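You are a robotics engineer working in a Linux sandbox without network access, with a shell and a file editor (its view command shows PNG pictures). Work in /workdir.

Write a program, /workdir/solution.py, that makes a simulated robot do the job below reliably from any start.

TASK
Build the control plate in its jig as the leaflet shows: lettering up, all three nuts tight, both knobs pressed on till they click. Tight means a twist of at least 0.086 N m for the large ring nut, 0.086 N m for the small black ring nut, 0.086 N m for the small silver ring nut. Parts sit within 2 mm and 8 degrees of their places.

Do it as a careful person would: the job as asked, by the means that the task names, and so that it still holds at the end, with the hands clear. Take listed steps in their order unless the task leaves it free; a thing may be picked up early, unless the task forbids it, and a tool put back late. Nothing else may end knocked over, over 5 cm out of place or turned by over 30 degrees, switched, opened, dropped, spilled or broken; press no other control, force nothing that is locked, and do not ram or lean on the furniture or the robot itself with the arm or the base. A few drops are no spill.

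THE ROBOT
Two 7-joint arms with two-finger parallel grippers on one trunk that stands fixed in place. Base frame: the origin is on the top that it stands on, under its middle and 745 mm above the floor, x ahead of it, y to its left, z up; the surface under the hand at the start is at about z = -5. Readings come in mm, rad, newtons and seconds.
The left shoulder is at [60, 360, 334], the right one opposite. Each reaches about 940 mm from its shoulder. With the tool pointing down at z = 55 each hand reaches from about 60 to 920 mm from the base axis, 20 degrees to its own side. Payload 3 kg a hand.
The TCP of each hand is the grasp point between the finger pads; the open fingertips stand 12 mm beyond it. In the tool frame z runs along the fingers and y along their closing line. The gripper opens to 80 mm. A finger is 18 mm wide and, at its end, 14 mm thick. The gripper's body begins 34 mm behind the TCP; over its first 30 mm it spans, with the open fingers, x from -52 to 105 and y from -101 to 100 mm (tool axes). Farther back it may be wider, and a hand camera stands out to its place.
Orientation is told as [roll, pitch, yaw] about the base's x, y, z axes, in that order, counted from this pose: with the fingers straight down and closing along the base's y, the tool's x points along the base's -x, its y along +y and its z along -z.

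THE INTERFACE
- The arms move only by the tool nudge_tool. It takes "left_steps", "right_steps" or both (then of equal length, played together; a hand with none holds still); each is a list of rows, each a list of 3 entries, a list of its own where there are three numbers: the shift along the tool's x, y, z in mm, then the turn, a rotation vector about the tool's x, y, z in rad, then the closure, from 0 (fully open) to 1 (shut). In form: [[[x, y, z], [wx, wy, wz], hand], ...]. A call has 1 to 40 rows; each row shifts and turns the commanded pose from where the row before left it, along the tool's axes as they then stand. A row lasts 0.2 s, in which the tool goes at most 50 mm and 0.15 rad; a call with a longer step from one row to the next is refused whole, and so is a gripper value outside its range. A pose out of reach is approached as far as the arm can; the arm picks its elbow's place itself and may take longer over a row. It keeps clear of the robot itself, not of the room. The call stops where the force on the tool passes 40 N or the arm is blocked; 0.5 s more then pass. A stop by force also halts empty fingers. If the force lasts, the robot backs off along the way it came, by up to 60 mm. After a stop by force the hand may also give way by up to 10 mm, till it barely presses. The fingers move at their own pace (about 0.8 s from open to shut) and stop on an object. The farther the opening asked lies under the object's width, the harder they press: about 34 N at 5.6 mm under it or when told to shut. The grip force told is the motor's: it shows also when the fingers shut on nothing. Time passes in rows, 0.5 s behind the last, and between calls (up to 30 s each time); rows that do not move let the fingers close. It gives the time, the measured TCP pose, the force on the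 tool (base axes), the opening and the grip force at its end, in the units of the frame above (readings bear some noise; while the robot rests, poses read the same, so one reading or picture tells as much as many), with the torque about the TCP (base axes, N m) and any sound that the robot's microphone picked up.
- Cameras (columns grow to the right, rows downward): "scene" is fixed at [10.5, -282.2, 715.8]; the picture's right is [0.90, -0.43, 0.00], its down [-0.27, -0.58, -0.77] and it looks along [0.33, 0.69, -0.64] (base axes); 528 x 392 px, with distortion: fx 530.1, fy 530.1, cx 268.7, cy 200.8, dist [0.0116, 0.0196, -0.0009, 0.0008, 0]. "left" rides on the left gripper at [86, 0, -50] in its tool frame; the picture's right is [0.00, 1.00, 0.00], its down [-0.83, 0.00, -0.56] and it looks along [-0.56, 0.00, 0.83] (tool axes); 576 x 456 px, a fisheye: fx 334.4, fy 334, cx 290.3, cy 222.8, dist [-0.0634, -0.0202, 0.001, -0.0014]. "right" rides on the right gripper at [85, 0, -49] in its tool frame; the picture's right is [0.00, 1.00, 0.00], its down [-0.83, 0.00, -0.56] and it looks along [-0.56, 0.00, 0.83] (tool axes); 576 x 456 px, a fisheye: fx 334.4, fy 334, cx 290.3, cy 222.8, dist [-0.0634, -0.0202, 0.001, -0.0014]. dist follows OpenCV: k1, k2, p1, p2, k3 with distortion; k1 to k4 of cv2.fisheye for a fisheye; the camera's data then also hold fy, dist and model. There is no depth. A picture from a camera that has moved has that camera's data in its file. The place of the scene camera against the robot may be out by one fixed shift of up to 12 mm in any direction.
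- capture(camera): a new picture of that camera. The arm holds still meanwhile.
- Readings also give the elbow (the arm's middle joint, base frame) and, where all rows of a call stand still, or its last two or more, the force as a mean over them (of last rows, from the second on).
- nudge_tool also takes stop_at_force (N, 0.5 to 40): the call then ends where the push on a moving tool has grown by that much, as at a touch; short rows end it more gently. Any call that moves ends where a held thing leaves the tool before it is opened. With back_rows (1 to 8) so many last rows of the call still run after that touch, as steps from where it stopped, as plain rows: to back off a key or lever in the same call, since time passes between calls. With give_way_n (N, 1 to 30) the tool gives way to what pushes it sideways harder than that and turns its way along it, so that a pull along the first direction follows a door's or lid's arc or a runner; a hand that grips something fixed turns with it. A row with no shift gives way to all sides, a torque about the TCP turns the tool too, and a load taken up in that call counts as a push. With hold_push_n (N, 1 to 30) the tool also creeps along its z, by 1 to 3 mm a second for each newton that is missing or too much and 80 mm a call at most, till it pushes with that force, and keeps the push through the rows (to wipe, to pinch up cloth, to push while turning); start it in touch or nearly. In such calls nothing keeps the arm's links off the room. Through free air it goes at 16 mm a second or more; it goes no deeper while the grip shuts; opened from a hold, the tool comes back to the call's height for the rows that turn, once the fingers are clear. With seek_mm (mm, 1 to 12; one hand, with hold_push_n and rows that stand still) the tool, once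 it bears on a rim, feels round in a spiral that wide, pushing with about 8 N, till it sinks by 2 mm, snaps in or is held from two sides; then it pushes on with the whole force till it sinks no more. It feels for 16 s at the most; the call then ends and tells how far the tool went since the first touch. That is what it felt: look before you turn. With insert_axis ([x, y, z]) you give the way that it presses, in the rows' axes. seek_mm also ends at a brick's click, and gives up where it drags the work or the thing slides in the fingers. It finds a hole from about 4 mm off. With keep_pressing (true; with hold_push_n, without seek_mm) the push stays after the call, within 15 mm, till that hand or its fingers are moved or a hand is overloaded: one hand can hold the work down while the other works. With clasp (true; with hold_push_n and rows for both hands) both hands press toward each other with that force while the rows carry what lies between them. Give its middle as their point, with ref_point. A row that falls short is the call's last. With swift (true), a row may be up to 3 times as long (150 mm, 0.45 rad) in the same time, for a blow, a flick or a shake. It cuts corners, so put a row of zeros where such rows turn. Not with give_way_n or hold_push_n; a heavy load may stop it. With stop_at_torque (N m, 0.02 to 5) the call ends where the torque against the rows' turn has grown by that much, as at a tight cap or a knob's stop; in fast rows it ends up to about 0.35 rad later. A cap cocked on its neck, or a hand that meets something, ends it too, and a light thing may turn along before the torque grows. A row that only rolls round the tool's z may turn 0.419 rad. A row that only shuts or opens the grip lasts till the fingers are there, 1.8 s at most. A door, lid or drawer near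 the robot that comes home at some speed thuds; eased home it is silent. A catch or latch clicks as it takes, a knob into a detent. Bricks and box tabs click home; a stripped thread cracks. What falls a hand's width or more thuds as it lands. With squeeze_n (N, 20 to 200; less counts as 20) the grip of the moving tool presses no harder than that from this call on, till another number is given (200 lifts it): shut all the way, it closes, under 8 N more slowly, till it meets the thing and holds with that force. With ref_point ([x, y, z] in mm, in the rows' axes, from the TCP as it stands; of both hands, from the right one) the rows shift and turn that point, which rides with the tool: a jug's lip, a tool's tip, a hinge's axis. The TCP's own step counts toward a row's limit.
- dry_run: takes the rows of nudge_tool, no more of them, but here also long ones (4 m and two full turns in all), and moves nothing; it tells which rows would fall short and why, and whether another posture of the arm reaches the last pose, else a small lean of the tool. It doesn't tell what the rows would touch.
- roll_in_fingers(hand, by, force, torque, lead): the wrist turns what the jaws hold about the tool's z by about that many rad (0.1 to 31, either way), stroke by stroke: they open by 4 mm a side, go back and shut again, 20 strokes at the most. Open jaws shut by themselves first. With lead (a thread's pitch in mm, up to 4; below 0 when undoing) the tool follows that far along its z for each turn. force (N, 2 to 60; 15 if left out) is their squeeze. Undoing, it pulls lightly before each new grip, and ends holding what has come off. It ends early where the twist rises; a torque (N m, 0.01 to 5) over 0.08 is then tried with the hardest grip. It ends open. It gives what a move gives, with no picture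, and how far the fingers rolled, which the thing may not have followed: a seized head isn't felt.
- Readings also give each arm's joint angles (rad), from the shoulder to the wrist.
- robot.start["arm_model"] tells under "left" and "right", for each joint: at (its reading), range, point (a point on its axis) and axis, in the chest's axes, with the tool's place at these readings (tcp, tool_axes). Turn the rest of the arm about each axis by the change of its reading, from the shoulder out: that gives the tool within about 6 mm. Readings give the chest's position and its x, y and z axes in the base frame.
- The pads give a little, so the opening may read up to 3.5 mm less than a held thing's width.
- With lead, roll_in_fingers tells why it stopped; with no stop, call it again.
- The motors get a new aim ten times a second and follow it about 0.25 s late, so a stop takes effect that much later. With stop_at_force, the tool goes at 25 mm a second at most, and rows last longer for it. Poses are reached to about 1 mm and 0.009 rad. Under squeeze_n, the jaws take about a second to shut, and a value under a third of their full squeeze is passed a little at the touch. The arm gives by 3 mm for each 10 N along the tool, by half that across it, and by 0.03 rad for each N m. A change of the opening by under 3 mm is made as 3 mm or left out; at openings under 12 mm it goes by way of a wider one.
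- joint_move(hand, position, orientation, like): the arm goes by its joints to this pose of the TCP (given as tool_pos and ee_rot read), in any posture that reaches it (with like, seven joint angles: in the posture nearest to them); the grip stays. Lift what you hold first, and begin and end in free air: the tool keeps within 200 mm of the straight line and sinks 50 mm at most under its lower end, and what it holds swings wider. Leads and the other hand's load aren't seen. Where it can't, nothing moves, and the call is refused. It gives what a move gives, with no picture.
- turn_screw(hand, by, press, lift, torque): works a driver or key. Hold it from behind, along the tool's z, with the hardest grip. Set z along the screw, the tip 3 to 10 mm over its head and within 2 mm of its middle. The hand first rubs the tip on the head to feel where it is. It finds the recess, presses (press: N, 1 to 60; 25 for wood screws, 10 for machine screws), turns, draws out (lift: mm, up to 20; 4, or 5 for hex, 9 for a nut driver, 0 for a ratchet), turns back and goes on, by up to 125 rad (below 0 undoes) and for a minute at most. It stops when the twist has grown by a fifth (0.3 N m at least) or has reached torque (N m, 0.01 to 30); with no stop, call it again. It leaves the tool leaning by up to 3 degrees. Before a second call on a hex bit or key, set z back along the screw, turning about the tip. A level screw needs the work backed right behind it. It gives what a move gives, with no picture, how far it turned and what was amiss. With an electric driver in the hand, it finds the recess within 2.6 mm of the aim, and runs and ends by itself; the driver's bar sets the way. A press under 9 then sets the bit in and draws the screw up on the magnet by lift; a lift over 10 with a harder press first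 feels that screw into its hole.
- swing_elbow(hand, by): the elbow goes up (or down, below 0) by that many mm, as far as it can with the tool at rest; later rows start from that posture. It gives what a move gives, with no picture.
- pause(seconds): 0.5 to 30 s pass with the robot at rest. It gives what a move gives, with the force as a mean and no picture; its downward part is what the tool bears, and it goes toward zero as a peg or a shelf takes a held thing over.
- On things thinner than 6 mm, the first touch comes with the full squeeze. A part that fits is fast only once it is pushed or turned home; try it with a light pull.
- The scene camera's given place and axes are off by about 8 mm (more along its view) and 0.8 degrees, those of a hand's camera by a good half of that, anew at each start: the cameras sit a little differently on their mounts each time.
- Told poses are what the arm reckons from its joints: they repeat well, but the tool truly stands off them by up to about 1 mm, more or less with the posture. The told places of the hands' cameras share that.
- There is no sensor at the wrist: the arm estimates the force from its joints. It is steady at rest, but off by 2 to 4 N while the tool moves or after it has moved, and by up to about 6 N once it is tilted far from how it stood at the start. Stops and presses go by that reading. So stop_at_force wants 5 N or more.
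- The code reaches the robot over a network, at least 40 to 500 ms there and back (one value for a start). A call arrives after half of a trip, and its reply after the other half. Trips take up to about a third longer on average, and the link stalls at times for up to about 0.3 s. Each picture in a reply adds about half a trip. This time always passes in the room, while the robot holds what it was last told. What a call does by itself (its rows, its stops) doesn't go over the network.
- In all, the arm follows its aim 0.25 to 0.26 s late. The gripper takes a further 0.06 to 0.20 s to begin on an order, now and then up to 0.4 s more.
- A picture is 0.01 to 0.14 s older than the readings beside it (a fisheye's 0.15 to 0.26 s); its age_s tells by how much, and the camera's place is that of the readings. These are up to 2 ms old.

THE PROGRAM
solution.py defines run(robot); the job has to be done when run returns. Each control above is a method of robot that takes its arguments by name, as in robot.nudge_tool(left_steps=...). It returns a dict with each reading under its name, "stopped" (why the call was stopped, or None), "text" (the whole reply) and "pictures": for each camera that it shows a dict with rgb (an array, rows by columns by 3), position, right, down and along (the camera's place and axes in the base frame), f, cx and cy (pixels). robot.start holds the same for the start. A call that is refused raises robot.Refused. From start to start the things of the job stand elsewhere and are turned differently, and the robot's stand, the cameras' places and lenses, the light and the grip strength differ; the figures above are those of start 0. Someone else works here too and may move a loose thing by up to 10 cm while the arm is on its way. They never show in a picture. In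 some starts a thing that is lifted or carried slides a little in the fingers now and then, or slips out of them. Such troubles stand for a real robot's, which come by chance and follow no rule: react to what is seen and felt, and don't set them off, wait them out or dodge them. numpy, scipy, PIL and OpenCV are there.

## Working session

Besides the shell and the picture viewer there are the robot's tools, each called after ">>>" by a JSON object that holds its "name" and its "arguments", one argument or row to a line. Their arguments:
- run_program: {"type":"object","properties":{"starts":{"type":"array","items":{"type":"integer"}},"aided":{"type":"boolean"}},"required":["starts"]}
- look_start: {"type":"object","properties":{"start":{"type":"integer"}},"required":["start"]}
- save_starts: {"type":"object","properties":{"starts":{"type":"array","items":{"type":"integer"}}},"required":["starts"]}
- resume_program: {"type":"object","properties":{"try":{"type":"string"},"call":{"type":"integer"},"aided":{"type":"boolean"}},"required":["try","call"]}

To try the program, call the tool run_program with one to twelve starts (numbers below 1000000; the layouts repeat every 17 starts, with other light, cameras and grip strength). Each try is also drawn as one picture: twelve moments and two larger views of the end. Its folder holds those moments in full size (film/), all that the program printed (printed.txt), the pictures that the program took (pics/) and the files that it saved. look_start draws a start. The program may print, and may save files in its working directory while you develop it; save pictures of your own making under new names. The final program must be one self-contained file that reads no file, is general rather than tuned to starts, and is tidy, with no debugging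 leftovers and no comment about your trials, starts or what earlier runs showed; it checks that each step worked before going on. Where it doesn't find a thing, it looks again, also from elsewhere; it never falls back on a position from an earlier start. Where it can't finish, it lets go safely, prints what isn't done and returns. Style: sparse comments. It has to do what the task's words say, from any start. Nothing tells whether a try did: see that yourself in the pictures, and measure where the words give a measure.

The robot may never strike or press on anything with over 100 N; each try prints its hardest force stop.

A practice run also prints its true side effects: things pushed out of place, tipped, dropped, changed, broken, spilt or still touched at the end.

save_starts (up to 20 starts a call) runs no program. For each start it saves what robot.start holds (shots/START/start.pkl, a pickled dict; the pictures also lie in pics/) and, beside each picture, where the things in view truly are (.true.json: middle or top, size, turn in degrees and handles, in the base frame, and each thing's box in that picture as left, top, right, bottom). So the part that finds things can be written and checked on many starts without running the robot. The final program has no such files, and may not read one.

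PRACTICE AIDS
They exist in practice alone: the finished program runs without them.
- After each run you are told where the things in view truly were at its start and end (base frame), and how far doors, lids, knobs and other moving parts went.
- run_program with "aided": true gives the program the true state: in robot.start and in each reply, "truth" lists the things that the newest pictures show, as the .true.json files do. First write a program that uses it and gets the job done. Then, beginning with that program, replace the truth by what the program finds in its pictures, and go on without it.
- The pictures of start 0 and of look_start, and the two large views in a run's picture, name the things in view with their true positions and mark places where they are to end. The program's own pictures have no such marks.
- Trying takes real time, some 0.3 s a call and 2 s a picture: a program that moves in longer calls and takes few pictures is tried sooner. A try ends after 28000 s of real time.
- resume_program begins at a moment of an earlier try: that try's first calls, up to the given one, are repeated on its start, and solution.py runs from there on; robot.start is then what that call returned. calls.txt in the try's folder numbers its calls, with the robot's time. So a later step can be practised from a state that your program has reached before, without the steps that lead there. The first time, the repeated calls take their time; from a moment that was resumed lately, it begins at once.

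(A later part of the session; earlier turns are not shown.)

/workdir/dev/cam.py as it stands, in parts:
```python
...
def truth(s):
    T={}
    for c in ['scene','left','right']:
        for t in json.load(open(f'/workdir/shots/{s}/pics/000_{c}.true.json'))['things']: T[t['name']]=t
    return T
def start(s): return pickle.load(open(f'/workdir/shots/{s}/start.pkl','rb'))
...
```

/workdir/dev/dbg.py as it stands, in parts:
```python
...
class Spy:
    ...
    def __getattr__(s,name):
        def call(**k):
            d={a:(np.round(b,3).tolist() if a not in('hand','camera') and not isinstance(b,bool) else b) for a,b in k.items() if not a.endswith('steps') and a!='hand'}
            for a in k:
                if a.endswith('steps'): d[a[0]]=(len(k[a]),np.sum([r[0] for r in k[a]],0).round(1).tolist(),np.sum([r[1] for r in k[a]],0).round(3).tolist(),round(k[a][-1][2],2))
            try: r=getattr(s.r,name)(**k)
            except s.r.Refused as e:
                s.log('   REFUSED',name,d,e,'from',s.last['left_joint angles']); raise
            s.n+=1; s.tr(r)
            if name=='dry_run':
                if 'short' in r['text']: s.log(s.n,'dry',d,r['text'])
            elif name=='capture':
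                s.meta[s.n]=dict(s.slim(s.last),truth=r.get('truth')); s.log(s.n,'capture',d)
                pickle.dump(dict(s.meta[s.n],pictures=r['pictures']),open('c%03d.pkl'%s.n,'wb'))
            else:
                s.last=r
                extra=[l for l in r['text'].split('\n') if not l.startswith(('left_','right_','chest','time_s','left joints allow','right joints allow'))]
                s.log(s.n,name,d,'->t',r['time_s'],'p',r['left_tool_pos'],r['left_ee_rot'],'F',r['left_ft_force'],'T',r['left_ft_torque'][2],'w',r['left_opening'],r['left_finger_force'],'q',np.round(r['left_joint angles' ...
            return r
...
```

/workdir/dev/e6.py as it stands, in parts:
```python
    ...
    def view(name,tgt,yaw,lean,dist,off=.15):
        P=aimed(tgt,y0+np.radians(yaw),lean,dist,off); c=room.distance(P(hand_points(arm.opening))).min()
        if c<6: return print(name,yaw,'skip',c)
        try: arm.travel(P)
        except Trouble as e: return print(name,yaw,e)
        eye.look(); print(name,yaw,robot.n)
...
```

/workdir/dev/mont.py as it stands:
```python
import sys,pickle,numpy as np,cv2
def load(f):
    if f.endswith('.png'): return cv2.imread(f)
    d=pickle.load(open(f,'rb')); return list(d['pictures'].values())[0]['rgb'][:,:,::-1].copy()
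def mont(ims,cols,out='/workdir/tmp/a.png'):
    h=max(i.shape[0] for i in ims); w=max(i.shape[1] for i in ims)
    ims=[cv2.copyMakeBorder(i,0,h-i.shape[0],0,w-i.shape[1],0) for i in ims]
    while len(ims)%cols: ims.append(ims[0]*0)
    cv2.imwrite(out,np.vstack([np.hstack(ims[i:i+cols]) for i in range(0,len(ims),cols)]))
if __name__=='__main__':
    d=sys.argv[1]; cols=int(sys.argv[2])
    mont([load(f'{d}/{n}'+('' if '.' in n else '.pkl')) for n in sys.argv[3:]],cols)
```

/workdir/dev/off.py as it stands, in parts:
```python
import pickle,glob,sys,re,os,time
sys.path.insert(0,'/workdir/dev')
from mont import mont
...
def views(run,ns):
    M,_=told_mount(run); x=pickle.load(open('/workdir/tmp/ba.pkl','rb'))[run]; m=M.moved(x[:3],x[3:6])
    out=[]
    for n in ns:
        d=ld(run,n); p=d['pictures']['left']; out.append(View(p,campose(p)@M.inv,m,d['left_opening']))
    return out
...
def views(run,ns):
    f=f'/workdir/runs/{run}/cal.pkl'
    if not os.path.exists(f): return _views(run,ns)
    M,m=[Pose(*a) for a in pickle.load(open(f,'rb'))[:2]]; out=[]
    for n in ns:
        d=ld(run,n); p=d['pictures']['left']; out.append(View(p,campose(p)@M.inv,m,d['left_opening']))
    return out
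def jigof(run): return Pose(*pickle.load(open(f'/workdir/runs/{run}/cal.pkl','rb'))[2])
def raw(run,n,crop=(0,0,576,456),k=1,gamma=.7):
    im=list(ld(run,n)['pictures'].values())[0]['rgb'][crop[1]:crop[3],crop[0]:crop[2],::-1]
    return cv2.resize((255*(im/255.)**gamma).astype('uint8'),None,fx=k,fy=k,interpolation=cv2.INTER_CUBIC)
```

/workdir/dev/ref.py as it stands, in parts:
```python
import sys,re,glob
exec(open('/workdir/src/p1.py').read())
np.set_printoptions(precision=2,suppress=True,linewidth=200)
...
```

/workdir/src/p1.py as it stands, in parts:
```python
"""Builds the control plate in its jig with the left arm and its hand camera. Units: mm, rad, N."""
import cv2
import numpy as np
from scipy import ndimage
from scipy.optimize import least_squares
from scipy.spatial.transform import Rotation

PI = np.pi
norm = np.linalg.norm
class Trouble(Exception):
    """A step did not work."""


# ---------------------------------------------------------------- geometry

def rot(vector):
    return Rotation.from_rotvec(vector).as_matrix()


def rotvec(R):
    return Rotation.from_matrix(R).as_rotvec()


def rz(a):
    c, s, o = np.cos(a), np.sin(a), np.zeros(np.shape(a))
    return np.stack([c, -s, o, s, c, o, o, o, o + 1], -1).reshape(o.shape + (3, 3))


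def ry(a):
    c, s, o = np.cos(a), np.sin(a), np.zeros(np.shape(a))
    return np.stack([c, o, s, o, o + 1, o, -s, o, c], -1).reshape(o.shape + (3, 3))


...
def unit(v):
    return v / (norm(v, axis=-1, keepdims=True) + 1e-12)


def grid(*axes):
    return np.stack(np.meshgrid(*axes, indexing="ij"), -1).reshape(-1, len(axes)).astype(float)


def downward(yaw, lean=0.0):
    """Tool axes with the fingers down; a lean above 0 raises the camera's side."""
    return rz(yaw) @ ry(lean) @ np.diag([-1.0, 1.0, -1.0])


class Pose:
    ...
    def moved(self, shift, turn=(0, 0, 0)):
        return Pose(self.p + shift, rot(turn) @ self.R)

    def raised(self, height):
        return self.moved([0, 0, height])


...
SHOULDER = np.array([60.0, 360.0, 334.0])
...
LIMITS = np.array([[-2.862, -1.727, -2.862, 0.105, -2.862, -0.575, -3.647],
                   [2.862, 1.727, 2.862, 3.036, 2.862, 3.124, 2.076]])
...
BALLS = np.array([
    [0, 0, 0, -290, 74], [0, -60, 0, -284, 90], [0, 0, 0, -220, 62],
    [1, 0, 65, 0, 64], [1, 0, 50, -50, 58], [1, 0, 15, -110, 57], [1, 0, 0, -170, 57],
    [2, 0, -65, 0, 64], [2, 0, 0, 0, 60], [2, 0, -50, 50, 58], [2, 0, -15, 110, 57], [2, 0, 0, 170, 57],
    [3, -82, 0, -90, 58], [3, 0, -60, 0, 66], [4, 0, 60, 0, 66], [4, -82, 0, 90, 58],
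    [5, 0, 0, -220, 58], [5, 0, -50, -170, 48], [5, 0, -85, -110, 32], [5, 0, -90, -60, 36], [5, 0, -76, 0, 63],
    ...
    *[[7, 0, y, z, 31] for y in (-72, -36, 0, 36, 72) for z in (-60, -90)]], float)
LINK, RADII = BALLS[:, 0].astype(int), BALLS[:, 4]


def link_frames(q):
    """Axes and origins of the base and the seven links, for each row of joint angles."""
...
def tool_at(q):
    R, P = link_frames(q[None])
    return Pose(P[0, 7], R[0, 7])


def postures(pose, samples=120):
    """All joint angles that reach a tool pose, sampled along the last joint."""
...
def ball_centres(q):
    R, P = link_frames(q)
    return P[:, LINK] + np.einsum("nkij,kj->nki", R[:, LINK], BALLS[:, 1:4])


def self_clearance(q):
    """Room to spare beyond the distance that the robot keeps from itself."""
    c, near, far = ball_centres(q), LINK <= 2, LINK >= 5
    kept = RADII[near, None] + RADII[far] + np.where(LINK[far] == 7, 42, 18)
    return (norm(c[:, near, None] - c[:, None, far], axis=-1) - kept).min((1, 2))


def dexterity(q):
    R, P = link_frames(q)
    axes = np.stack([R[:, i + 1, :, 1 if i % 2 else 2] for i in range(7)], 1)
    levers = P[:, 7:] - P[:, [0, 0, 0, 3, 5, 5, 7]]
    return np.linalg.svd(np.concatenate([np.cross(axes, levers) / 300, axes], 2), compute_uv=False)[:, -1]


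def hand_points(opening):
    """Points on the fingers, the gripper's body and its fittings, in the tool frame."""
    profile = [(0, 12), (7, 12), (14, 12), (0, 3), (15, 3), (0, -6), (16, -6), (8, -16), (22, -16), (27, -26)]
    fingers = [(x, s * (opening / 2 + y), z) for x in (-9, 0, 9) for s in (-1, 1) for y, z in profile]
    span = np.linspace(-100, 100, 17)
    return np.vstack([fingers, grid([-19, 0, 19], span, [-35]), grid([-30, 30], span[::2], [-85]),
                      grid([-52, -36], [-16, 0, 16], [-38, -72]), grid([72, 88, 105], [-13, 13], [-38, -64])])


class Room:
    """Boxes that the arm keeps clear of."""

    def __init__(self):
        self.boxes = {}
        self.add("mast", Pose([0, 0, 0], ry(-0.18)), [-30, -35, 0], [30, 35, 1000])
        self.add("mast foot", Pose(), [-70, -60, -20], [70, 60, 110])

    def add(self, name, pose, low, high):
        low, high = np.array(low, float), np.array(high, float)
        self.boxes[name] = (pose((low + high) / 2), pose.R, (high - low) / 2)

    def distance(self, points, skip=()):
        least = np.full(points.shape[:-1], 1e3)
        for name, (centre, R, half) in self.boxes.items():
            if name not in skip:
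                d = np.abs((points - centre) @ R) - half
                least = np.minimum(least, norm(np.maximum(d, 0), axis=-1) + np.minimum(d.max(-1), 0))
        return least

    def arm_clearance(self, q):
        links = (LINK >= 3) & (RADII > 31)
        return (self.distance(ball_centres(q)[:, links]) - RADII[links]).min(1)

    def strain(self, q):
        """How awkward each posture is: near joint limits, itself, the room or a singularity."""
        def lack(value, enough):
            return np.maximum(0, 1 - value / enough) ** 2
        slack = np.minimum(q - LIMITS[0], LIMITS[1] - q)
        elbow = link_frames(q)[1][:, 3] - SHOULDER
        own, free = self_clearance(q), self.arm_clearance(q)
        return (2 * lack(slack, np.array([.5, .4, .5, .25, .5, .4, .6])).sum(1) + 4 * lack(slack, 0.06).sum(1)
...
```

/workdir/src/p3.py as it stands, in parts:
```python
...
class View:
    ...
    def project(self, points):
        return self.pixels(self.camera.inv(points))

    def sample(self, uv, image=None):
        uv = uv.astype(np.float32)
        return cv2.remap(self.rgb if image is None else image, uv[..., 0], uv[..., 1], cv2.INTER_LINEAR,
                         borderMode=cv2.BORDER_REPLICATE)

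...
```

```bash
cd /workdir && cat runs/020_start8/log.txt | cut -c1-900; cat runs/020_start5/log.txt | cut -c1-500 | tail -5; ls runs/020_start8/film
```

```text
1 capture {'camera': 'left'}
2 nudge_tool {'r': (12, [5.0, -395.1, -73.5], [0.0, 0.0, 0.0], 0)} ->t 3.2 p [350.7, 509.6, 346.4] [-0.003, -0.002, 0.004] F [0.2, -1.4, -1.2] T -0.02 w 80.1 0.1 q [-0.48, -0.72, 0.0, 2.69, 0.01, 1.18, -0.48]
3 joint_move {'position': [400.0, 330.0, 340.0], 'like': [-0.206, -0.247, 0.254, 2.278, 0.074, 1.704, 0.008], 'orientation': [-0.0, 0.6, -0.0]} ->t 4.8 p [400.1, 329.7, 339.7] [0.0, 0.602, 0.002] F [0.9, 0.5, -2.1] T 0.03 w 80.1 0.2 q [-0.23, -0.25, 0.28, 2.28, 0.08, 1.7, 0.0]
4 capture {'camera': 'left'}
5 joint_move {'position': [342.065, 368.62, 105.11], 'like': [-0.039, 0.051, 0.004, 2.683, 0.011, 1.008, 0.008], 'orientation': [-0.0, 0.6, 0.052]} ->t 6.6 p [341.8, 369.0, 105.2] [-0.002, 0.597, 0.05] F [0.4, -0.5, -0.6] T -0.01 w 80.1 0.0 q [-0.12, 0.05, 0.09, 2.68, 0.01, 1.0, 0.01]
6 nudge_tool {'squeeze_n': 200, 'l': (2, [0, 0, 0], [0, 0, 0], 0.5)} ->t 8.0 p [341.7, 368.8, 104.8] [-0.002, 0.597, 0.05] F [-0.3, -0.3, -1.6] T 0.01 w 40.0 0.0 q [-0.12, 0.05, 0.09, 2.69, 0.0, 1.0, 0.01]
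7 capture {'camera': 'left'}
8 joint_move {'position': [363.361, 510.962, 88.668], 'like': [-0.517, 0.012, 0.052, 2.842, -0.787, 0.397, -1.047], 'orientation': [-0.063, 0.27, -1.337]} ->t 10.6 p [363.4, 511.2, 88.3] [-0.063, 0.267, -1.337] F [0.8, -0.3, -0.9] T 0.1 w 40.0 0.0 q [-0.33, 0.01, -0.13, 2.84, -0.78, 0.39, -1.05]
9 joint_move {'position': [270.6, 410.795, 102.266], 'like': [-0.504, 0.176, -0.179, 2.74, -2.53, -0.487, -2.781], 'orientation': [0.0, 0.3, 1.623]} ->t 13.7 p [270.5, 410.4, 102.2] [-0.002, 0.3, 1.618] F [1.1, 0.4, -2.3] T 0.1 w 40.0 0.1 q [-0.51, 0.18, -0.17, 2.74, -2.53, -0.49, -2.79]
10 nudge_tool {'squeeze_n': 200, 'l': (2, [0, 0, 0], [0, 0, 0], 0.88)} ->t 14.9 p [270.5, 410.4, 102.1] [0.0, 0.3, 1.623] F [1.1, 0.3, -1.0] T 0.07 w 9.9 0.1 q [-0.51, 0.18, -0.17, 2.74, -2.53, -0.48, -2.78]
11 capture {'camera': 'left'}
12 nudge_tool {'squeeze_n': 200, 'l': (2, [0, 0, 0], [0, 0, 0], 0.25)} ->t 17.5 p [270.5, 410.4, 102.1] [0.0, 0.3, 1.623] F [1.2, 0.4, -1.0] T 0.07 w 60.3 0.1 q [-0.52, 0.18, -0.17, 2.74, -2.53, -0.48, -2.78]
13 joint_move {'position': [318.205, 541.139, 28.714], 'like': [-0.204, 0.314, -0.223, 2.663, -0.683, 0.689, -0.56], 'orientation': [-0.192, 0.59, -0.833]} ->t 22.6 p [318.1, 541.0, 29.5] [-0.19, 0.588, -0.833] F [1.0, 0.3, 0.1] T -0.05 w 60.1 0.1 q [-0.22, 0.31, -0.21, 2.66, -0.69, 0.69, -0.56]
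14 joint_move {'position': [430.716, 440.745, 141.897], 'like': [0.047, 0.088, -0.135, 2.49, -0.35, 1.035, -0.227], 'orientation': [0.097, 0.527, -0.362]} ->t 24.6 p [430.4, 441.4, 141.9] [0.096, 0.529, -0.358] F [-0.2, -0.2, -1.7] T -0.01 w 60.3 0.1 q [-0.04, 0.09, -0.05, 2.49, -0.36, 1.04, -0.22]
15 joint_move {'position': [209.283, 446.0, 35.531], 'like': [-0.073, 0.364, -0.189, 2.741, -0.202, 1.027, -0.088], 'orientation': [0.0, 1.0, 0.0]} ->t 26.0 p [234.9, 449.8, 41.2] [-0.004, 0.929, -0.047] F [2.2, 0.1, 7.0] T 0.02 w 60.3 0.0 q [-0.06, 0.32, -0.19, 2.72, -0.22, 1.01, -0.1] stops so far: 1, the hardest at 179 N stopped (left hand): the force on the tool passed its limit at 179 N (the readings are from after the stop); the commanded pose is now the measured one
3 joint_move {'position': [400.0, 330.0, 340.0], 'like': [-0.206, -0.247, 0.254, 2.278, 0.074, 1.704, 0.008], 'orientation': [-0.0, 0.6, -0.0]} ->t 6.0 p [399.8, 329.9, 340.2] [0.007, 0.597, 0.002] F [1.3, 0.4, 1.1] T -0.29 w 80.0 0.0 q [-0.2, -0.25, 0.25, 2.28, 0.07, 1.7, 0.01]
4 capture {'camera': 'left'}
5 joint_move {'position': [310.644, 389.428, 106.11], 'like': [0.185, -0.021, -0.305, 2.777, -0.005, 0.985, 0.008], 'orientation': [0.0, 0.6, 0.122]} ->t 8.2 p [310.9, 389.4, 105.9] [0.004, 0.602, 0.128] F [2.4, -0.1, 1.0] T -0.12 w 80.0 0.0 q [0.1, -0.02, -0.22, 2.78, -0.0, 0.99, 0.01]
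6 nudge_tool {'squeeze_n': 200, 'l': (2, [0, 0, 0], [0, 0, 0], 0.5)} ->t 9.7 p [311.0, 389.3, 105.9] [0.004, 0.602, 0.126] F [2.5, -0.4, 1.0] T -0.14 w 40.0 0.0 q [0.1, -0.02, -0.22, 2.78, -0.0, 0.99, 0.01]
7 capture {'camera': 'left'}
00_0s.png
01_0s.png
02_7s.png
03_7s.png
04_7s.png
05_14s.png
06_14s.png
07_23s.png
08_23s.png
09_23s.png
10_26s.png
11_26s.png
```

View /workdir/runs/020_start8/film.png

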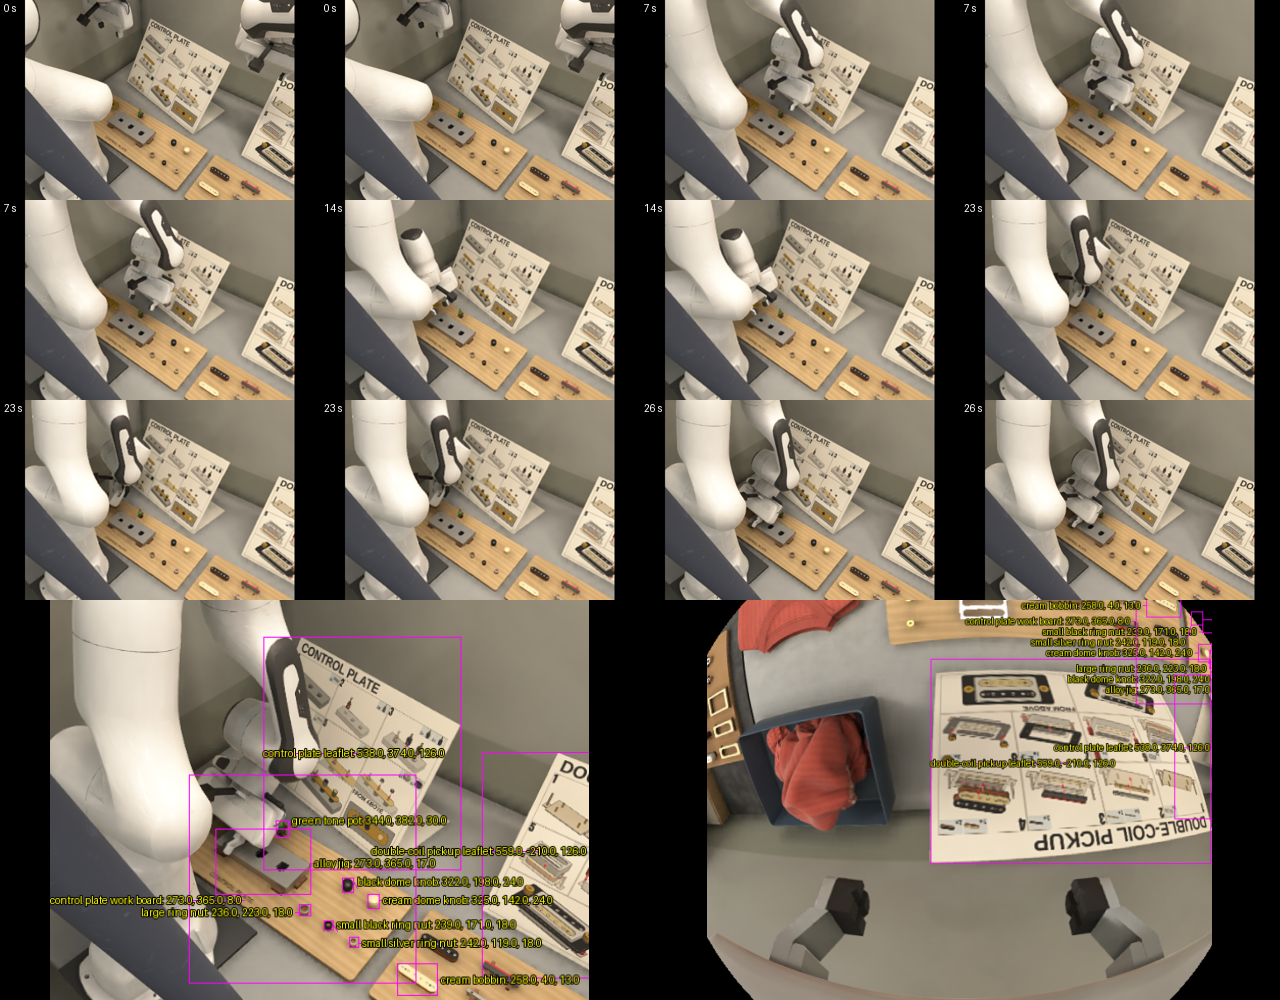

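```bash
cd /workdir && python3 - <<'E'
import sys; sys.path.insert(0,'dev')
from off import *
mont([raw('020_start5',4,gamma=1),raw('020_start6',4,gamma=1),raw('020_start8',4,gamma=1),raw('020_start6',14,(192,80,384,232),3),raw('020_start6',16,(192,80,384,232),3),raw('020_start5',4,(400,160,496,236),6)],3)
from cam import truth
for s in range(17):
    T=truth(s)
    print(s,[(n[:5],T[n]['centre'],T[n]['yaw'],T[n]['tilt'],T[n]['foot_top_z']) for n in ('blue volume pot','green tone pot','control plate leaflet','alloy jig') if n in T])
E
```

```text
0 [('blue ', [218.0, 367.0, 31.0], -11.0, 0, [9.0, 54.0]), ('green', [311.0, 605.0, 31.0], 22.0, 0, [9.0, 54.0]), ('contr', [582.0, 290.0, 128.0], -85.0, 0, [-5.0, 260.0]), ('alloy', [308.0, 375.0, 19.0], -94.0, 0, [9.0, 28.0])]
1 [('blue ', [136.0, 514.0, 19.0], -28.0, 0, [-3.0, 41.0]), ('green', [352.0, 293.0, 33.0], 13.0, 0, [11.0, 55.0]), ('contr', [558.0, 340.0, 129.0], -85.0, 0, [-3.0, 262.0]), ('alloy', [270.0, 341.0, 20.0], -87.0, 0, [11.0, 30.0])]
2 [('blue ', [363.0, 247.0, 36.0], -89.0, 0, [14.0, 59.0]), ('green', [412.0, 309.0, 22.0], -72.0, 0, [0.0, 45.0]), ('contr', [566.0, 228.0, 133.0], -94.0, 0, [0.0, 265.0]), ('alloy', [294.0, 208.0, 24.0], -91.0, 0, [14.0, 33.0])]
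3 [('blue ', [414.0, 345.0, 13.0], 162.0, 0, [-10.0, 35.0]), ('green', [209.0, 301.0, 27.0], 146.0, 0, [4.0, 49.0]), ('contr', [563.0, 335.0, 123.0], -91.0, 0, [-10.0, 256.0]), ('alloy', [297.0, 281.0, 14.0], -93.0, 0, [4.0, 23.0])]
4 [('blue ', [169.0, 679.0, 18.0], 94.0, 0, [-4.0, 41.0]), ('green', [151.0, 629.0, 18.0], -76.0, 0, [-4.0, 41.0]), ('contr', [523.0, 388.0, 129.0], -94.0, 0, [-4.0, 262.0]), ('alloy', [296.0, 434.0, 20.0], -91.0, 0, [10.0, 29.0])]
5 [('blue ', [324.0, 271.0, 31.0], 63.0, 0, [9.0, 53.0]), ('green', [364.0, 561.0, 3.0], 166.0, 90, [-5.0, 12.0]), ('contr', [515.0, 411.0, 127.0], -89.0, 0, [-5.0, 260.0]), ('alloy', [242.0, 381.0, 18.0], -83.0, 0, [9.0, 28.0])]
6 [('blue ', [453.0, 450.0, 1.0], 31.0, 90, [-8.0, 10.0]), ('green', [419.0, 697.0, 14.0], 76.0, 0, [-8.0, 36.0]), ('contr', [582.0, 408.0, 124.0], -93.0, 0, [-8.0, 257.0]), ('alloy', [302.0, 449.0, 15.0], -88.0, 0, [6.0, 25.0])]
7 [('blue ', [125.0, 508.0, 20.0], 76.0, 0, [-2.0, 42.0]), ('green', [143.0, 238.0, 20.0], 73.0, 0, [-2.0, 42.0]), ('contr', [498.0, 322.0, 130.0], -80.0, 0, [-2.0, 263.0]), ('alloy', [254.0, 387.0, 21.0], -87.0, 0, [12.0, 31.0])]
8 [('blue ', [131.0, 446.0, 16.0], 80.0, 0, [-6.0, 38.0]), ('green', [344.0, 382.0, 30.0], -2.0, 0, [8.0, 52.0]), ('contr', [538.0, 374.0, 126.0], -97.0, 0, [-6.0, 259.0]), ('alloy', [273.0, 365.0, 17.0], -87.0, 0, [8.0, 27.0])]
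9 [('blue ', [195.0, 398.0, 32.0], -172.0, 0, [10.0, 55.0]), ('green', [373.0, 146.0, 32.0], 175.0, 0, [10.0, 55.0]), ('contr', [547.0, 164.0, 129.0], -105.0, 0, [-4.0, 262.0]), ('alloy', [290.0, 265.0, 20.0], -91.0, 0, [10.0, 29.0])]
10 [('blue ', [210.0, 232.0, 30.0], -56.0, 0, [8.0, 53.0]), ('green', [304.0, 397.0, 30.0], -153.0, 0, [8.0, 53.0]), ('contr', [549.0, 234.0, 127.0], -95.0, 0, [-6.0, 259.0]), ('alloy', [308.0, 232.0, 18.0], -90.0, 0, [8.0, 27.0])]
11 [('blue ', [395.0, 478.0, 27.0], -58.0, 0, [4.0, 49.0]), ('green', [418.0, 611.0, 13.0], 119.0, 0, [-10.0, 35.0]), ('contr', [574.0, 351.0, 123.0], -83.0, 0, [-10.0, 256.0]), ('alloy', [298.0, 416.0, 14.0], -91.0, 0, [4.0, 23.0])]
12 [('blue ', [397.0, 338.0, 29.0], 88.0, 0, [7.0, 52.0]), ('green', [307.0, 287.0, 29.0], 3.0, 0, [7.0, 52.0]), ('contr', [548.0, 299.0, 126.0], -91.0, 0, [-7.0, 258.0]), ('alloy', [299.0, 408.0, 17.0], -91.0, 0, [7.0, 26.0])]
13 [('blue ', [246.0, 207.0, 36.0], 78.0, 0, [14.0, 58.0]), ('green', [171.0, 280.0, 22.0], -177.0, 0, [0.0, 44.0]), ('contr', [548.0, 262.0, 132.0], -90.0, 0, [0.0, 265.0]), ('alloy', [304.0, 260.0, 23.0], -87.0, 0, [14.0, 33.0])]
14 [('blue ', [402.0, 499.0, 19.0], 123.0, 0, [-3.0, 41.0]), ('green', [364.0, 145.0, 33.0], 97.0, 0, [11.0, 55.0]), ('contr', [570.0, 294.0, 129.0], -94.0, 0, [-3.0, 262.0]), ('alloy', [271.0, 308.0, 20.0], -90.0, 0, [11.0, 30.0])]
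15 [('blue ', [195.0, 415.0, 36.0], 52.0, 0, [14.0, 58.0]), ('green', [398.0, 427.0, 22.0], 10.0, 0, [0.0, 44.0]), ('contr', [539.0, 426.0, 132.0], -91.0, 0, [0.0, 265.0]), ('alloy', [265.0, 371.0, 23.0], -90.0, 0, [14.0, 33.0])]
16 [('blue ', [275.0, 339.0, 29.0], -167.0, 0, [7.0, 51.0]), ('green', [197.0, 288.0, 15.0], -63.0, 0, [-7.0, 37.0]), ('contr', [596.0, 247.0, 125.0], -99.0, 0, [-7.0, 258.0]), ('alloy', [336.0, 207.0, 16.0], -96.0, 0, [7.0, 26.0])]
```

View /workdir/tmp/a.png

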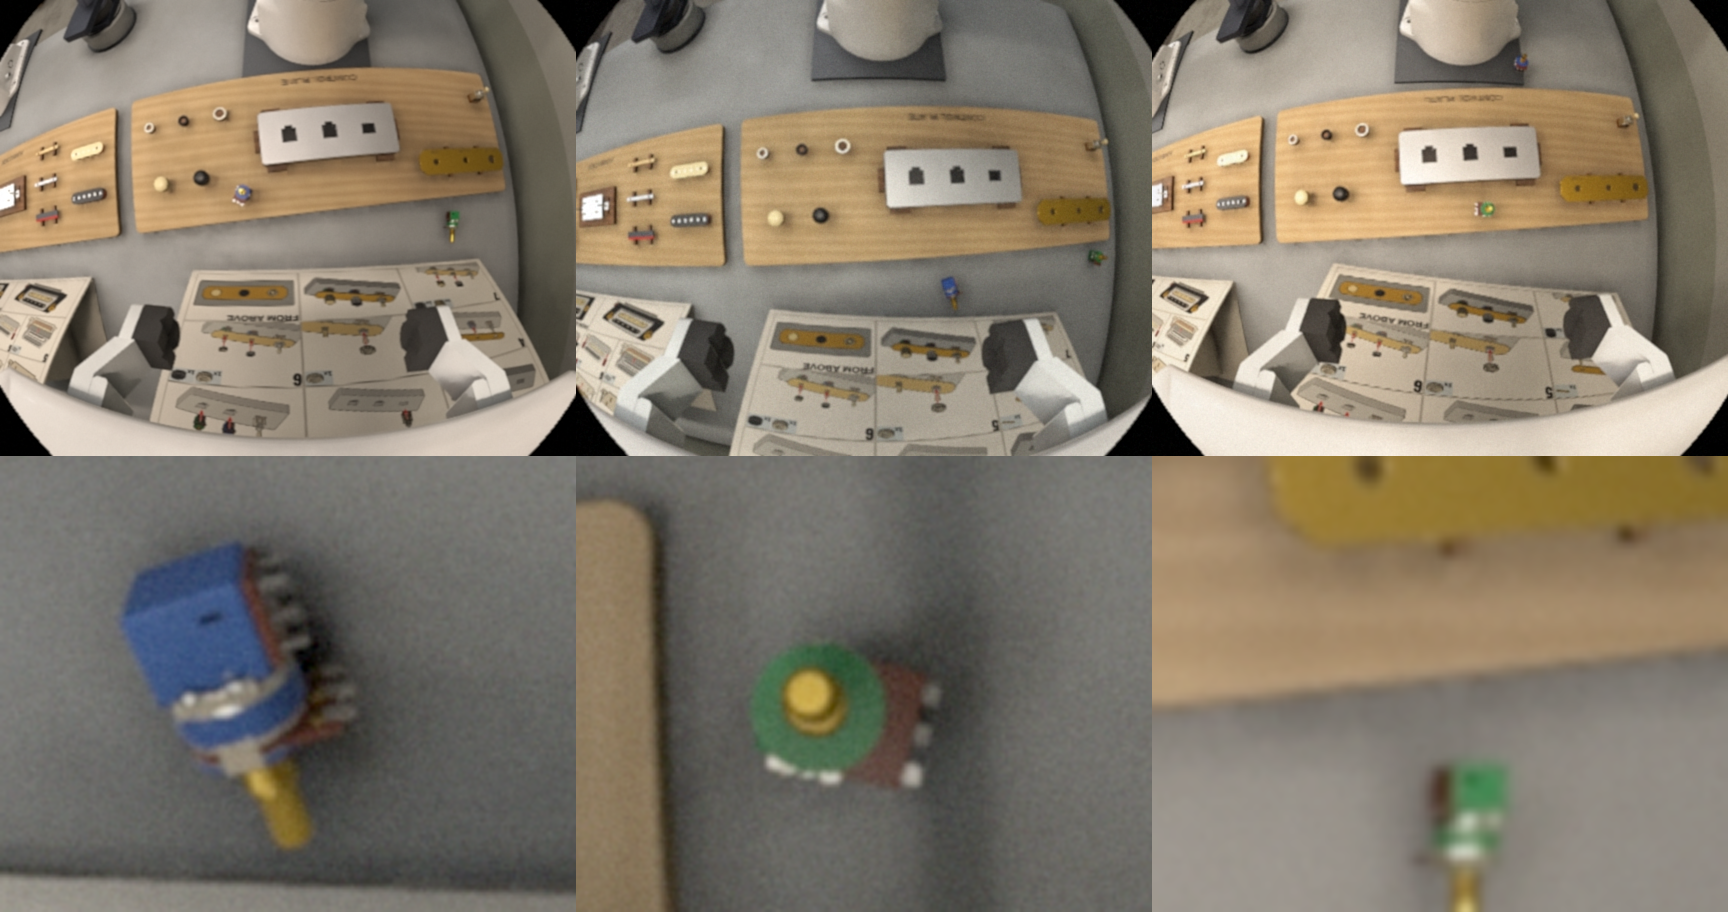

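```bash
cd /workdir && python3 - <<'E'
import sys; sys.path.insert(0,'dev')
from off import *
r='020_start8'; v4,v7,v11=views(r,[4,7,11]); J=jigof(r)
def pl(view,pose,ur,vr,k,z,step=10):
    U=np.arange(ur[0],ur[1],1/k); V=np.arange(vr[1],vr[0],-1/k)
    P=U[None,:,None]*np.array([1,0,0])+V[:,None,None]*np.array([0,1,0])+[0,0,z]
    im=np.ascontiguousarray((255*(view.sample(view.project(pose(P)))[:,:,::-1]/255)**.7).astype('uint8'))
    for a in range(ur[0],ur[1],step):
        cv2.putText(im,str(a),(int((a-ur[0])*k),12),0,.35,(255,0,0))
        for b in range(vr[0],vr[1],step): cv2.drawMarker(im,(int((a-ur[0])*k),int((vr[1]-b)*k)),(255,0,255),0,4)
    for b in range(vr[0],vr[1],step): cv2.putText(im,str(b),(0,int((vr[1]-b)*k)),0,.35,(255,0,0))
    return im
k=np.hstack([raw('019_start11',n,(218,150,358,390),2) for n in (83,112,130)])
mont([pl(v7,J,(-110,110),(-60,60),4,8),pl(v4,Pose([60,360,0],rz(-PI/2)),(-140,140),(-20,140),3,0,20),raw(r,11),k],2)
E
```

```text
(no output)
```

View /workdir/tmp/a.png

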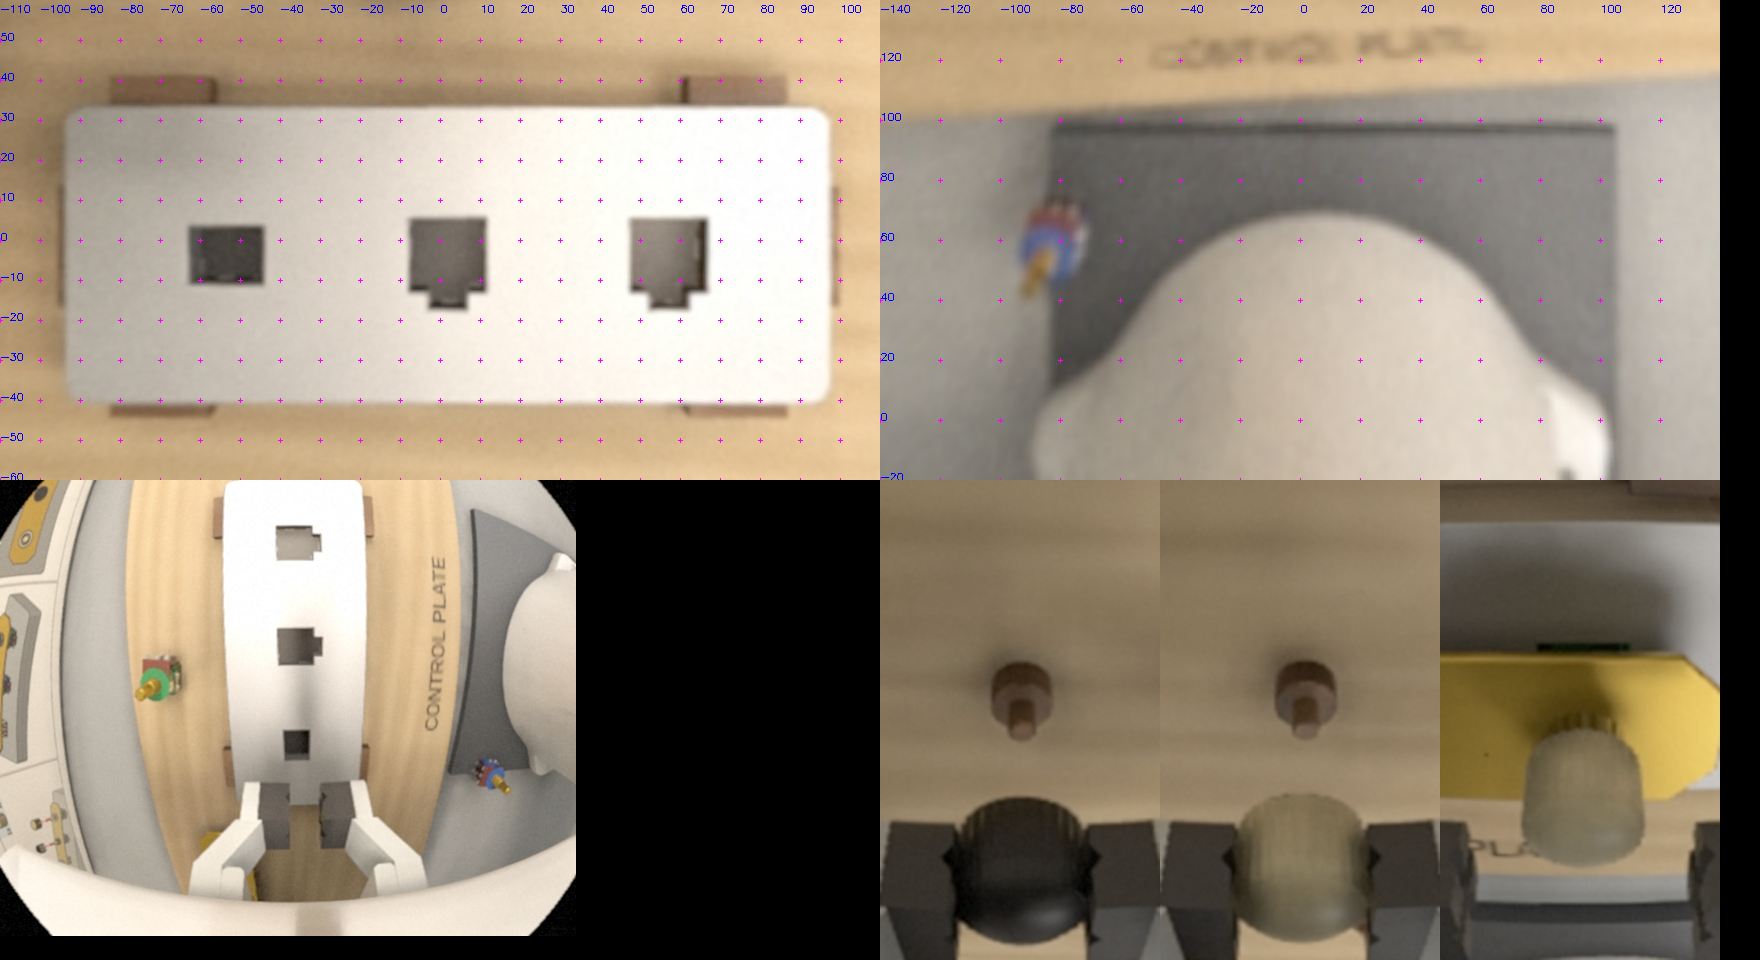

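```bash
cd /workdir && cp -r src tmp/src_old && python3 - <<'E'
import re
s=open('src/p1.py').read()
s=s.replace('''import cv2
import numpy as np
from scipy import ndimage
from scipy.optimize import least_squares
''','''from collections import namedtuple
from itertools import islice, product

import cv2
import numpy as np
from scipy import ndimage
''')
a=s.index('def hand_points')
s=s[:a]+'''def hand_points(opening):
    """Points on the fingers and a little outside the gripper's body and its fittings, in the tool frame."""
    profile = [(0, 12), (7, 12), (14, 12), (0, 3), (15, 3), (0, -6), (16, -6), (8, -16), (22, -16), (27, -26)]
    fingers = [(x, s * (opening / 2 + y), z) for x in (-9, 0, 9) for s in (-1, 1) for y, z in profile]
    span = np.linspace(-104, 104, 15)
    return np.vstack([fingers, grid([-22, 0, 22], span, [-31]), grid([-34, 34], span, [-62, -95]),
                      grid([-55, -38], [-18, 0, 18], [-34, -54, -74]), grid([72, 90, 107], [-15, 0, 15], [-37, -64])])


class Room:
    """Boxes that the arm keeps clear of, and the height above which the hand travels."""

    def __init__(self):
        self.boxes, self.ceiling = {}, 270.0
        self.add("mast", Pose([0, 0, 0], ry(-0.18)), [-30, -35, 0], [30, 35, 1000])
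        self.add("mast foot", Pose(), [-70, -60, -20], [70, 60, 110])

    def add(self, name, pose, low, high):
        low, high = np.array(low, float), np.array(high, float)
        self.boxes[name] = (pose((low + high) / 2), pose.R, (high - low) / 2)

    def distance(self, points, far=50.0):
        """How far each point is from the nearest box, up to far."""
        least, flat = np.full(points.shape[:-1], far), points.reshape(-1, 3)
        low, high = flat.min(0) - far, flat.max(0) + far
        centres, axes, halves = map(np.array, zip(*self.boxes.values()))
        reach = (np.abs(axes) * halves[:, None]).sum(2)
        for i in np.flatnonzero(((centres + reach > low) & (centres - reach < high)).all(1)):
            d = np.abs((points - centres[i]) @ axes[i]) - halves[i]
            least = np.minimum(least, norm(np.maximum(d, 0), axis=-1) + np.minimum(d.max(-1), 0))
        return least

    def clear(self, points, poses, margin):
        """Whether points of the tool stay clear on the straight way through the poses."""
        places = [pose(points) for pose in poses]
        swept = [np.linspace(a, b, 2 + int(norm(b[0] - a[0]) / 9))[1:] for a, b in zip(places, places[1:])]
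        return all(self.distance(p, margin + 1.0).min() >= margin for p in places[:1] + swept)

    def arm_clearance(self, q):
        links = (LINK >= 3) & (RADII > 31)
        return (self.distance(ball_centres(q)[:, links], 120.0) - RADII[links]).min(1)

    def strain(self, q, spare):
        """How awkward each posture is: near joint limits, itself, the room or a singularity."""
        def lack(value, enough):
            return np.maximum(0, 1 - value / enough) ** 2
        slack = np.minimum(q - LIMITS[0], LIMITS[1] - q)
        elbow = link_frames(q)[1][:, 3] - SHOULDER
        own, free = self_clearance(q), self.arm_clearance(q)
        return (2 * lack(slack, np.array([.5, .4, .5, .25, .5, .4, .6])).sum(1) + 4 * lack(slack, 0.06).sum(1)
                + 4 * lack(own, 40) + lack(own, 4) + 6 * lack(free, 45) + 3 * lack(dexterity(q), 0.3)
                + (elbow[:, 1] / 300) ** 2 + ((326 - elbow[:, 2]) / 300) ** 2
                + np.where((own < spare) | (free < 8), np.inf, 0))

    def effort(self, pose, spare=NUDGE_SPARE):
        q = postures(pose)
        return self.strain(q, spare).min() if len(q) else np.inf

    def way_out(self, pose, points):
        """Two straight legs from a pose up to where a joint move may begin or end; None if there are none."""
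        rise = max(0, self.ceiling + 24 - pose(points)[:, 2].min())
        outward = unit((pose.p - SHOULDER) * [1, 1, 0])
        for shift in (0, 15, 30, -25, 50, -50, 80, 110):
            gate = pose.raised(rise).moved(shift * outward)
            if self.clear(points, [gate], 13) and self.effort(gate, 5) < np.inf:
                for knee in (pose.raised(rise * share) for share in (1, 0.5, 0.2, 0.05)):
                    if self.clear(points, [pose, knee, gate], 0) and self.effort(knee) < np.inf:
                        return [knee, gate]
        return None
'''
s=s.replace("LINK, RADII = BALLS[:, 0].astype(int), BALLS[:, 4]\n","LINK, RADII = BALLS[:, 0].astype(int), BALLS[:, 4]\n# Straight moves may come a little nearer to the robot itself than joint moves.\nJOINT_SPARE, NUDGE_SPARE = 1.0, -4.0\n")
open('src/p1.py','w').write(s)
E
cat > src/p2.py <<'E'


# ---------------------------------------------------------------- moving

def rows_between(start, goal, closure, step, turn=0.13):
    w = rotvec(start.R.T @ goal.R)
    n = int(np.clip(np.ceil(max(norm(goal.p - start.p) / step, norm(w) / turn)), 1, 40))
    return [[((goal.p - start.p) / n @ start.R @ rot(w * i / n)).tolist(), (w / n).tolist(), closure]
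            for i in range(n)]


def told_pose(reply, hand):
    return Pose(reply[hand + "_tool_pos"], Rotation.from_euler("xyz", reply[hand + "_ee_rot"]).as_matrix() @ downward(0))


class Arm:
    def __init__(self, robot, room):
        self.robot, self.room = robot, room
        self.closure = float(np.clip(1 - robot.start["left_opening"] / 80, 0, 1))
        self.load = np.zeros((0, 3))
        self.sounds = ""
        self.note(robot.start)

    def note(self, reply, goal=None):
        """Takes over the readings. Rows add to the commanded pose, so that is tracked as the aim."""
        self.pose = told_pose(reply, "left")
        self.q = np.array(reply["left_joint angles"])
        self.opening = reply["left_opening"]
        self.sounds += str(reply.get("heard") or "")
        self.aim = self.pose
        if goal is not None and not reply["stopped"] and norm(goal.p - self.pose.p) < 2:
            self.aim = goal.moved(0.4 * (self.pose.p - goal.p), 0.4 * rotvec(self.pose.R @ goal.R.T))
        return reply

    @property
    def points(self):
        return np.vstack([hand_points(self.opening), self.load])

    def nudge(self, rows, goal=None, **options):
        return self.note(self.robot.nudge_tool(left_steps=rows, **options), goal)

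    def still(self, count=1):
        return [[[0, 0, 0], [0, 0, 0], self.closure]] * count

    def jaws(self, opening, squeeze=200):
        self.closure = float(1 - opening / 80)
        self.nudge(self.still(2), self.aim, squeeze_n=squeeze)

    def reaches(self, goal):
        rows = rows_between(self.aim, goal, self.closure, 12)
        return "fall short" not in self.robot.dry_run(left_steps=rows)["text"]

    def line(self, goal):
        """Goes straight through free air."""
        if norm(goal.p - self.aim.p) < 0.2 and norm(rotvec(goal.R @ self.aim.R.T)) < 0.004:
            return
        if not self.reaches(goal):
            raise OutOfReach("a straight move is out of reach")
        if self.nudge(rows_between(self.aim, goal, self.closure, 4), goal, stop_at_force=15)["stopped"]:
            raise Trouble("a straight move was stopped")

    def feel(self, goal, force=7):
        """Creeps toward a pose; tells whether something was touched."""
        return bool(self.nudge(rows_between(self.aim, goal, self.closure, 1.2), goal, stop_at_force=force)["stopped"])

    def ranked(self, poses):
        """Postures for the first pose from which the later ones follow smoothly, the best first."""
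        later = cost = None
        for pose in reversed(poses):
            q = postures(pose)
            if not len(q):
                return q
            onward = 0 if later is None else (cost + self.gap(q[:, None], later)).min(1)
            strain = self.room.strain(q, JOINT_SPARE if pose is poses[0] else NUDGE_SPARE)
            later, cost = q, strain / len(poses) + onward
        cost = cost + 0.06 * ((later - self.q) ** 2).sum(1)
        return later[np.argsort(cost)[:np.isfinite(cost).sum()]]

    @staticmethod
    def gap(a, b):
        return ((a - b) ** 2 * [1, 4, 1, 4, 4, 4, 4]).sum(-1)

    def margins(self, q):
        R, P = link_frames(q)
        points = self.points @ R[:, 7].transpose(0, 2, 1) + P[:, 7:]
        hand = np.minimum(self.room.distance(points, 25.0), points[..., 2] - self.room.ceiling).min(1)
        return np.stack([self_clearance(q), self.room.arm_clearance(q), hand], 1)

    def route(self, goal, rng, detour):
        """Joint waypoints to a posture, each leg straight and clear; None if there are none."""
        need = np.clip(self.margins(np.array([self.q, goal])).min(0) - [1, 2, 1], [-8, 0, 8], [6, 20, 16])

        def clear(a, b):
            q = np.linspace(a, b, 3 + int(np.abs(a - b).max() / 0.04))
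            return (self.margins(q[2::5]) >= need).all() and (self.margins(q) >= need).all()

        if not detour and clear(self.q, goal):
            return [goal]
        vias = self.q + rng.uniform(0, 1, (400, 1)) * (goal - self.q)
        vias += rng.normal(size=vias.shape) * rng.uniform(0.05, 0.6, (400, 1)) * [1, .6, 1, .6, 1, .6, 1]
        for end, height in product((self.q, goal), (30, 70)):
            q = postures(tool_at(end).raised(height))
            vias = np.vstack([vias, q[np.argsort(self.gap(q, end))[:1]]])
        vias = np.clip(vias, LIMITS[0] + 0.03, LIMITS[1] - 0.03)
        vias = vias[(self.margins(vias) >= need + 3).all(1)]
        vias = vias[np.argsort(norm(vias - self.q, axis=1) + norm(vias - goal, axis=1))][:70]
        first, last = [], []
        for via in vias:
            out, home = clear(self.q, via), clear(via, goal)
            if out and home:
                return [via, goal]
            first += [via] * bool(out)
            last += [via] * bool(home)
        return next(([a, b, goal] for a in first[:8] for b in last[:8] if clear(a, b)), None)

    def travel(self, *poses):
        """Goes round all obstacles to the first pose, in a posture that suits the later ones too."""
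        rng, tried = np.random.default_rng(0), []
        for q in self.ranked(poses):
            if any(np.abs(q - other).max() < 0.3 for other in tried) or len(tried) > 5:
                continue
            tried.append(q)
            for detour in (False, True):
                route = self.route(q, rng, detour)
                if route is None:
                    break
                if all(self.joint_move(via) for via in route):
                    return
        raise OutOfReach("the arm finds no way to %s" % poses[0].p.round())

    def joint_move(self, q, splits=3):
        goal = tool_at(q)
        try:
            reply = self.robot.joint_move(hand="left", position=goal.p.tolist(), like=q.tolist(),
                                          orientation=Rotation.from_matrix(goal.R @ downward(0)).as_euler("xyz").tolist())
        except self.robot.Refused:
            # With a load the robot refuses ways that tilt the tool much, but takes them in halves.
            return splits > 0 and self.joint_move((self.q + q) / 2, splits - 1) and self.joint_move(q, splits - 1)
        if self.note(reply, goal)["stopped"]:
            raise Trouble("the arm was stopped on its way")
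        return True

    def leave(self):
        """Rises to the height of travel."""
        if (self.margins(self.q[None]) < [JOINT_SPARE, -np.inf, 14]).any():
            rise = self.room.ceiling + 24 - self.aim(self.points)[:, 2].min()
            for pose in self.room.way_out(self.aim, self.points) or [self.aim.raised(max(rise, 0))]:
                self.line(pose)

    def visit(self, pose, *later, opening=None):
        """Comes down to a pose from above the work, in a posture that suits the later poses too."""
        self.leave()
        if opening is not None and abs(opening - self.opening) > 3:
            self.jaws(opening)
        way = self.room.way_out(pose, self.points)
        if way is None:
            raise OutOfReach("there is no room above %s" % pose.p.round())
        self.travel(way[1], way[0], pose, *later)
        self.line(way[0])
        self.line(pose)
E
python3 - <<'E'
s=open('/workdir/src/p1.py').read()
s=s.replace('''    """A step did not work."""
''','''    """A step did not work."""


class OutOfReach(Trouble):
    """The arm cannot make a planned move."""
''')
open('/workdir/src/p1.py','w').write(s)
import sys; sys.path.insert(0,'/workdir/dev')
from cam import *
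for k in range(17):
    d=start(k); print(k,d['left_tool_pos'],d['left_ee_rot'],d['right_tool_pos'],d['right_ee_rot'],d['left_opening'])
print(d.keys())
E
```

```text
0 [313.8, 422.3, 357.5] [0.0, 0.0, 0.0] [647.5, 24.8, 275.8] [0.002, 0.002, -0.002] 80.0
1 [463.6, 486.1, 292.4] [0.0, 0.0, 0.0] [515.0, 18.8, 282.2] [0.0, 0.0, -0.002] 80.1
2 [286.4, 391.5, 362.2] [0.0, 0.0, 0.002] [557.0, 54.1, 292.8] [0.0, 0.0, 0.001] 80.1
3 [437.5, 490.9, 284.4] [0.0, 0.0, -0.001] [617.6, 28.1, 290.9] [0.0, 0.0, 0.0] 80.0
4 [156.8, 652.0, 337.3] [-0.002, 0.0, 0.003] [554.7, 72.4, 310.5] [0.0, 0.0, 0.0] 80.0
5 [435.7, 512.1, 338.0] [-0.002, -0.004, 0.002] [484.7, 0.4, 357.0] [0.0, 0.0, 0.0] 80.0
6 [345.2, 488.1, 271.0] [0.0, 0.0, 0.0] [574.9, 113.9, 265.7] [0.0, 0.002, 0.0] 79.9
7 [453.3, 488.5, 361.5] [0.002, -0.002, -0.002] [554.9, 72.0, 294.3] [-0.003, -0.001, 0.002] 80.0
8 [350.6, 509.8, 346.5] [-0.003, -0.002, 0.004] [485.0, 15.0, 345.7] [-0.002, 0.0, 0.0] 80.1
9 [325.1, 455.8, 298.2] [0.0, -0.002, 0.002] [479.3, 74.7, 250.8] [0.0, 0.0, 0.0] 80.0
10 [367.8, 400.8, 351.5] [0.002, 0.002, 0.0] [484.1, 32.3, 319.3] [0.0, 0.0, 0.0] 79.9
11 [373.0, 558.5, 245.7] [0.0, 0.0, 0.0] [551.6, 96.5, 332.5] [0.0, 0.0, 0.001] 80.1
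12 [446.2, 502.0, 352.5] [0.0, 0.0, 0.0] [532.2, 11.7, 246.7] [0.0, 0.0, 0.0] 80.1
13 [331.1, 467.4, 362.6] [0.002, 0.002, 0.0] [637.6, 52.8, 287.7] [0.0, 0.0, 0.0] 79.9
14 [340.4, 444.7, 308.4] [0.0, 0.0, 0.0] [557.1, 57.1, 350.0] [0.0, 0.0, -0.002] 79.9
15 [319.2, 489.1, 295.2] [0.0, -0.002, 0.002] [585.3, 65.3, 341.9] [0.0, 0.0, 0.0] 80.0
16 [365.6, 379.4, 250.5] [0.0, 0.0, 0.0] [573.1, 42.5, 266.8] [0.0, 0.0, 0.0] 80.1
dict_keys(['stopped', 'text', 'time_s', 'left_tool_pos', 'left_ee_rot', 'left_ft_force', 'left_ft_torque', 'left_opening', 'left_finger_force', 'left_joint angles', 'left_elbow', 'right_tool_pos', 'right_ee_rot', 'right_ft_force', 'right_ft_torque', 'right_opening', 'right_finger_force', 'right_joint angles', 'right_elbow', 'chest position', 'chest axes', 'pictures', 'arm_model'])
```

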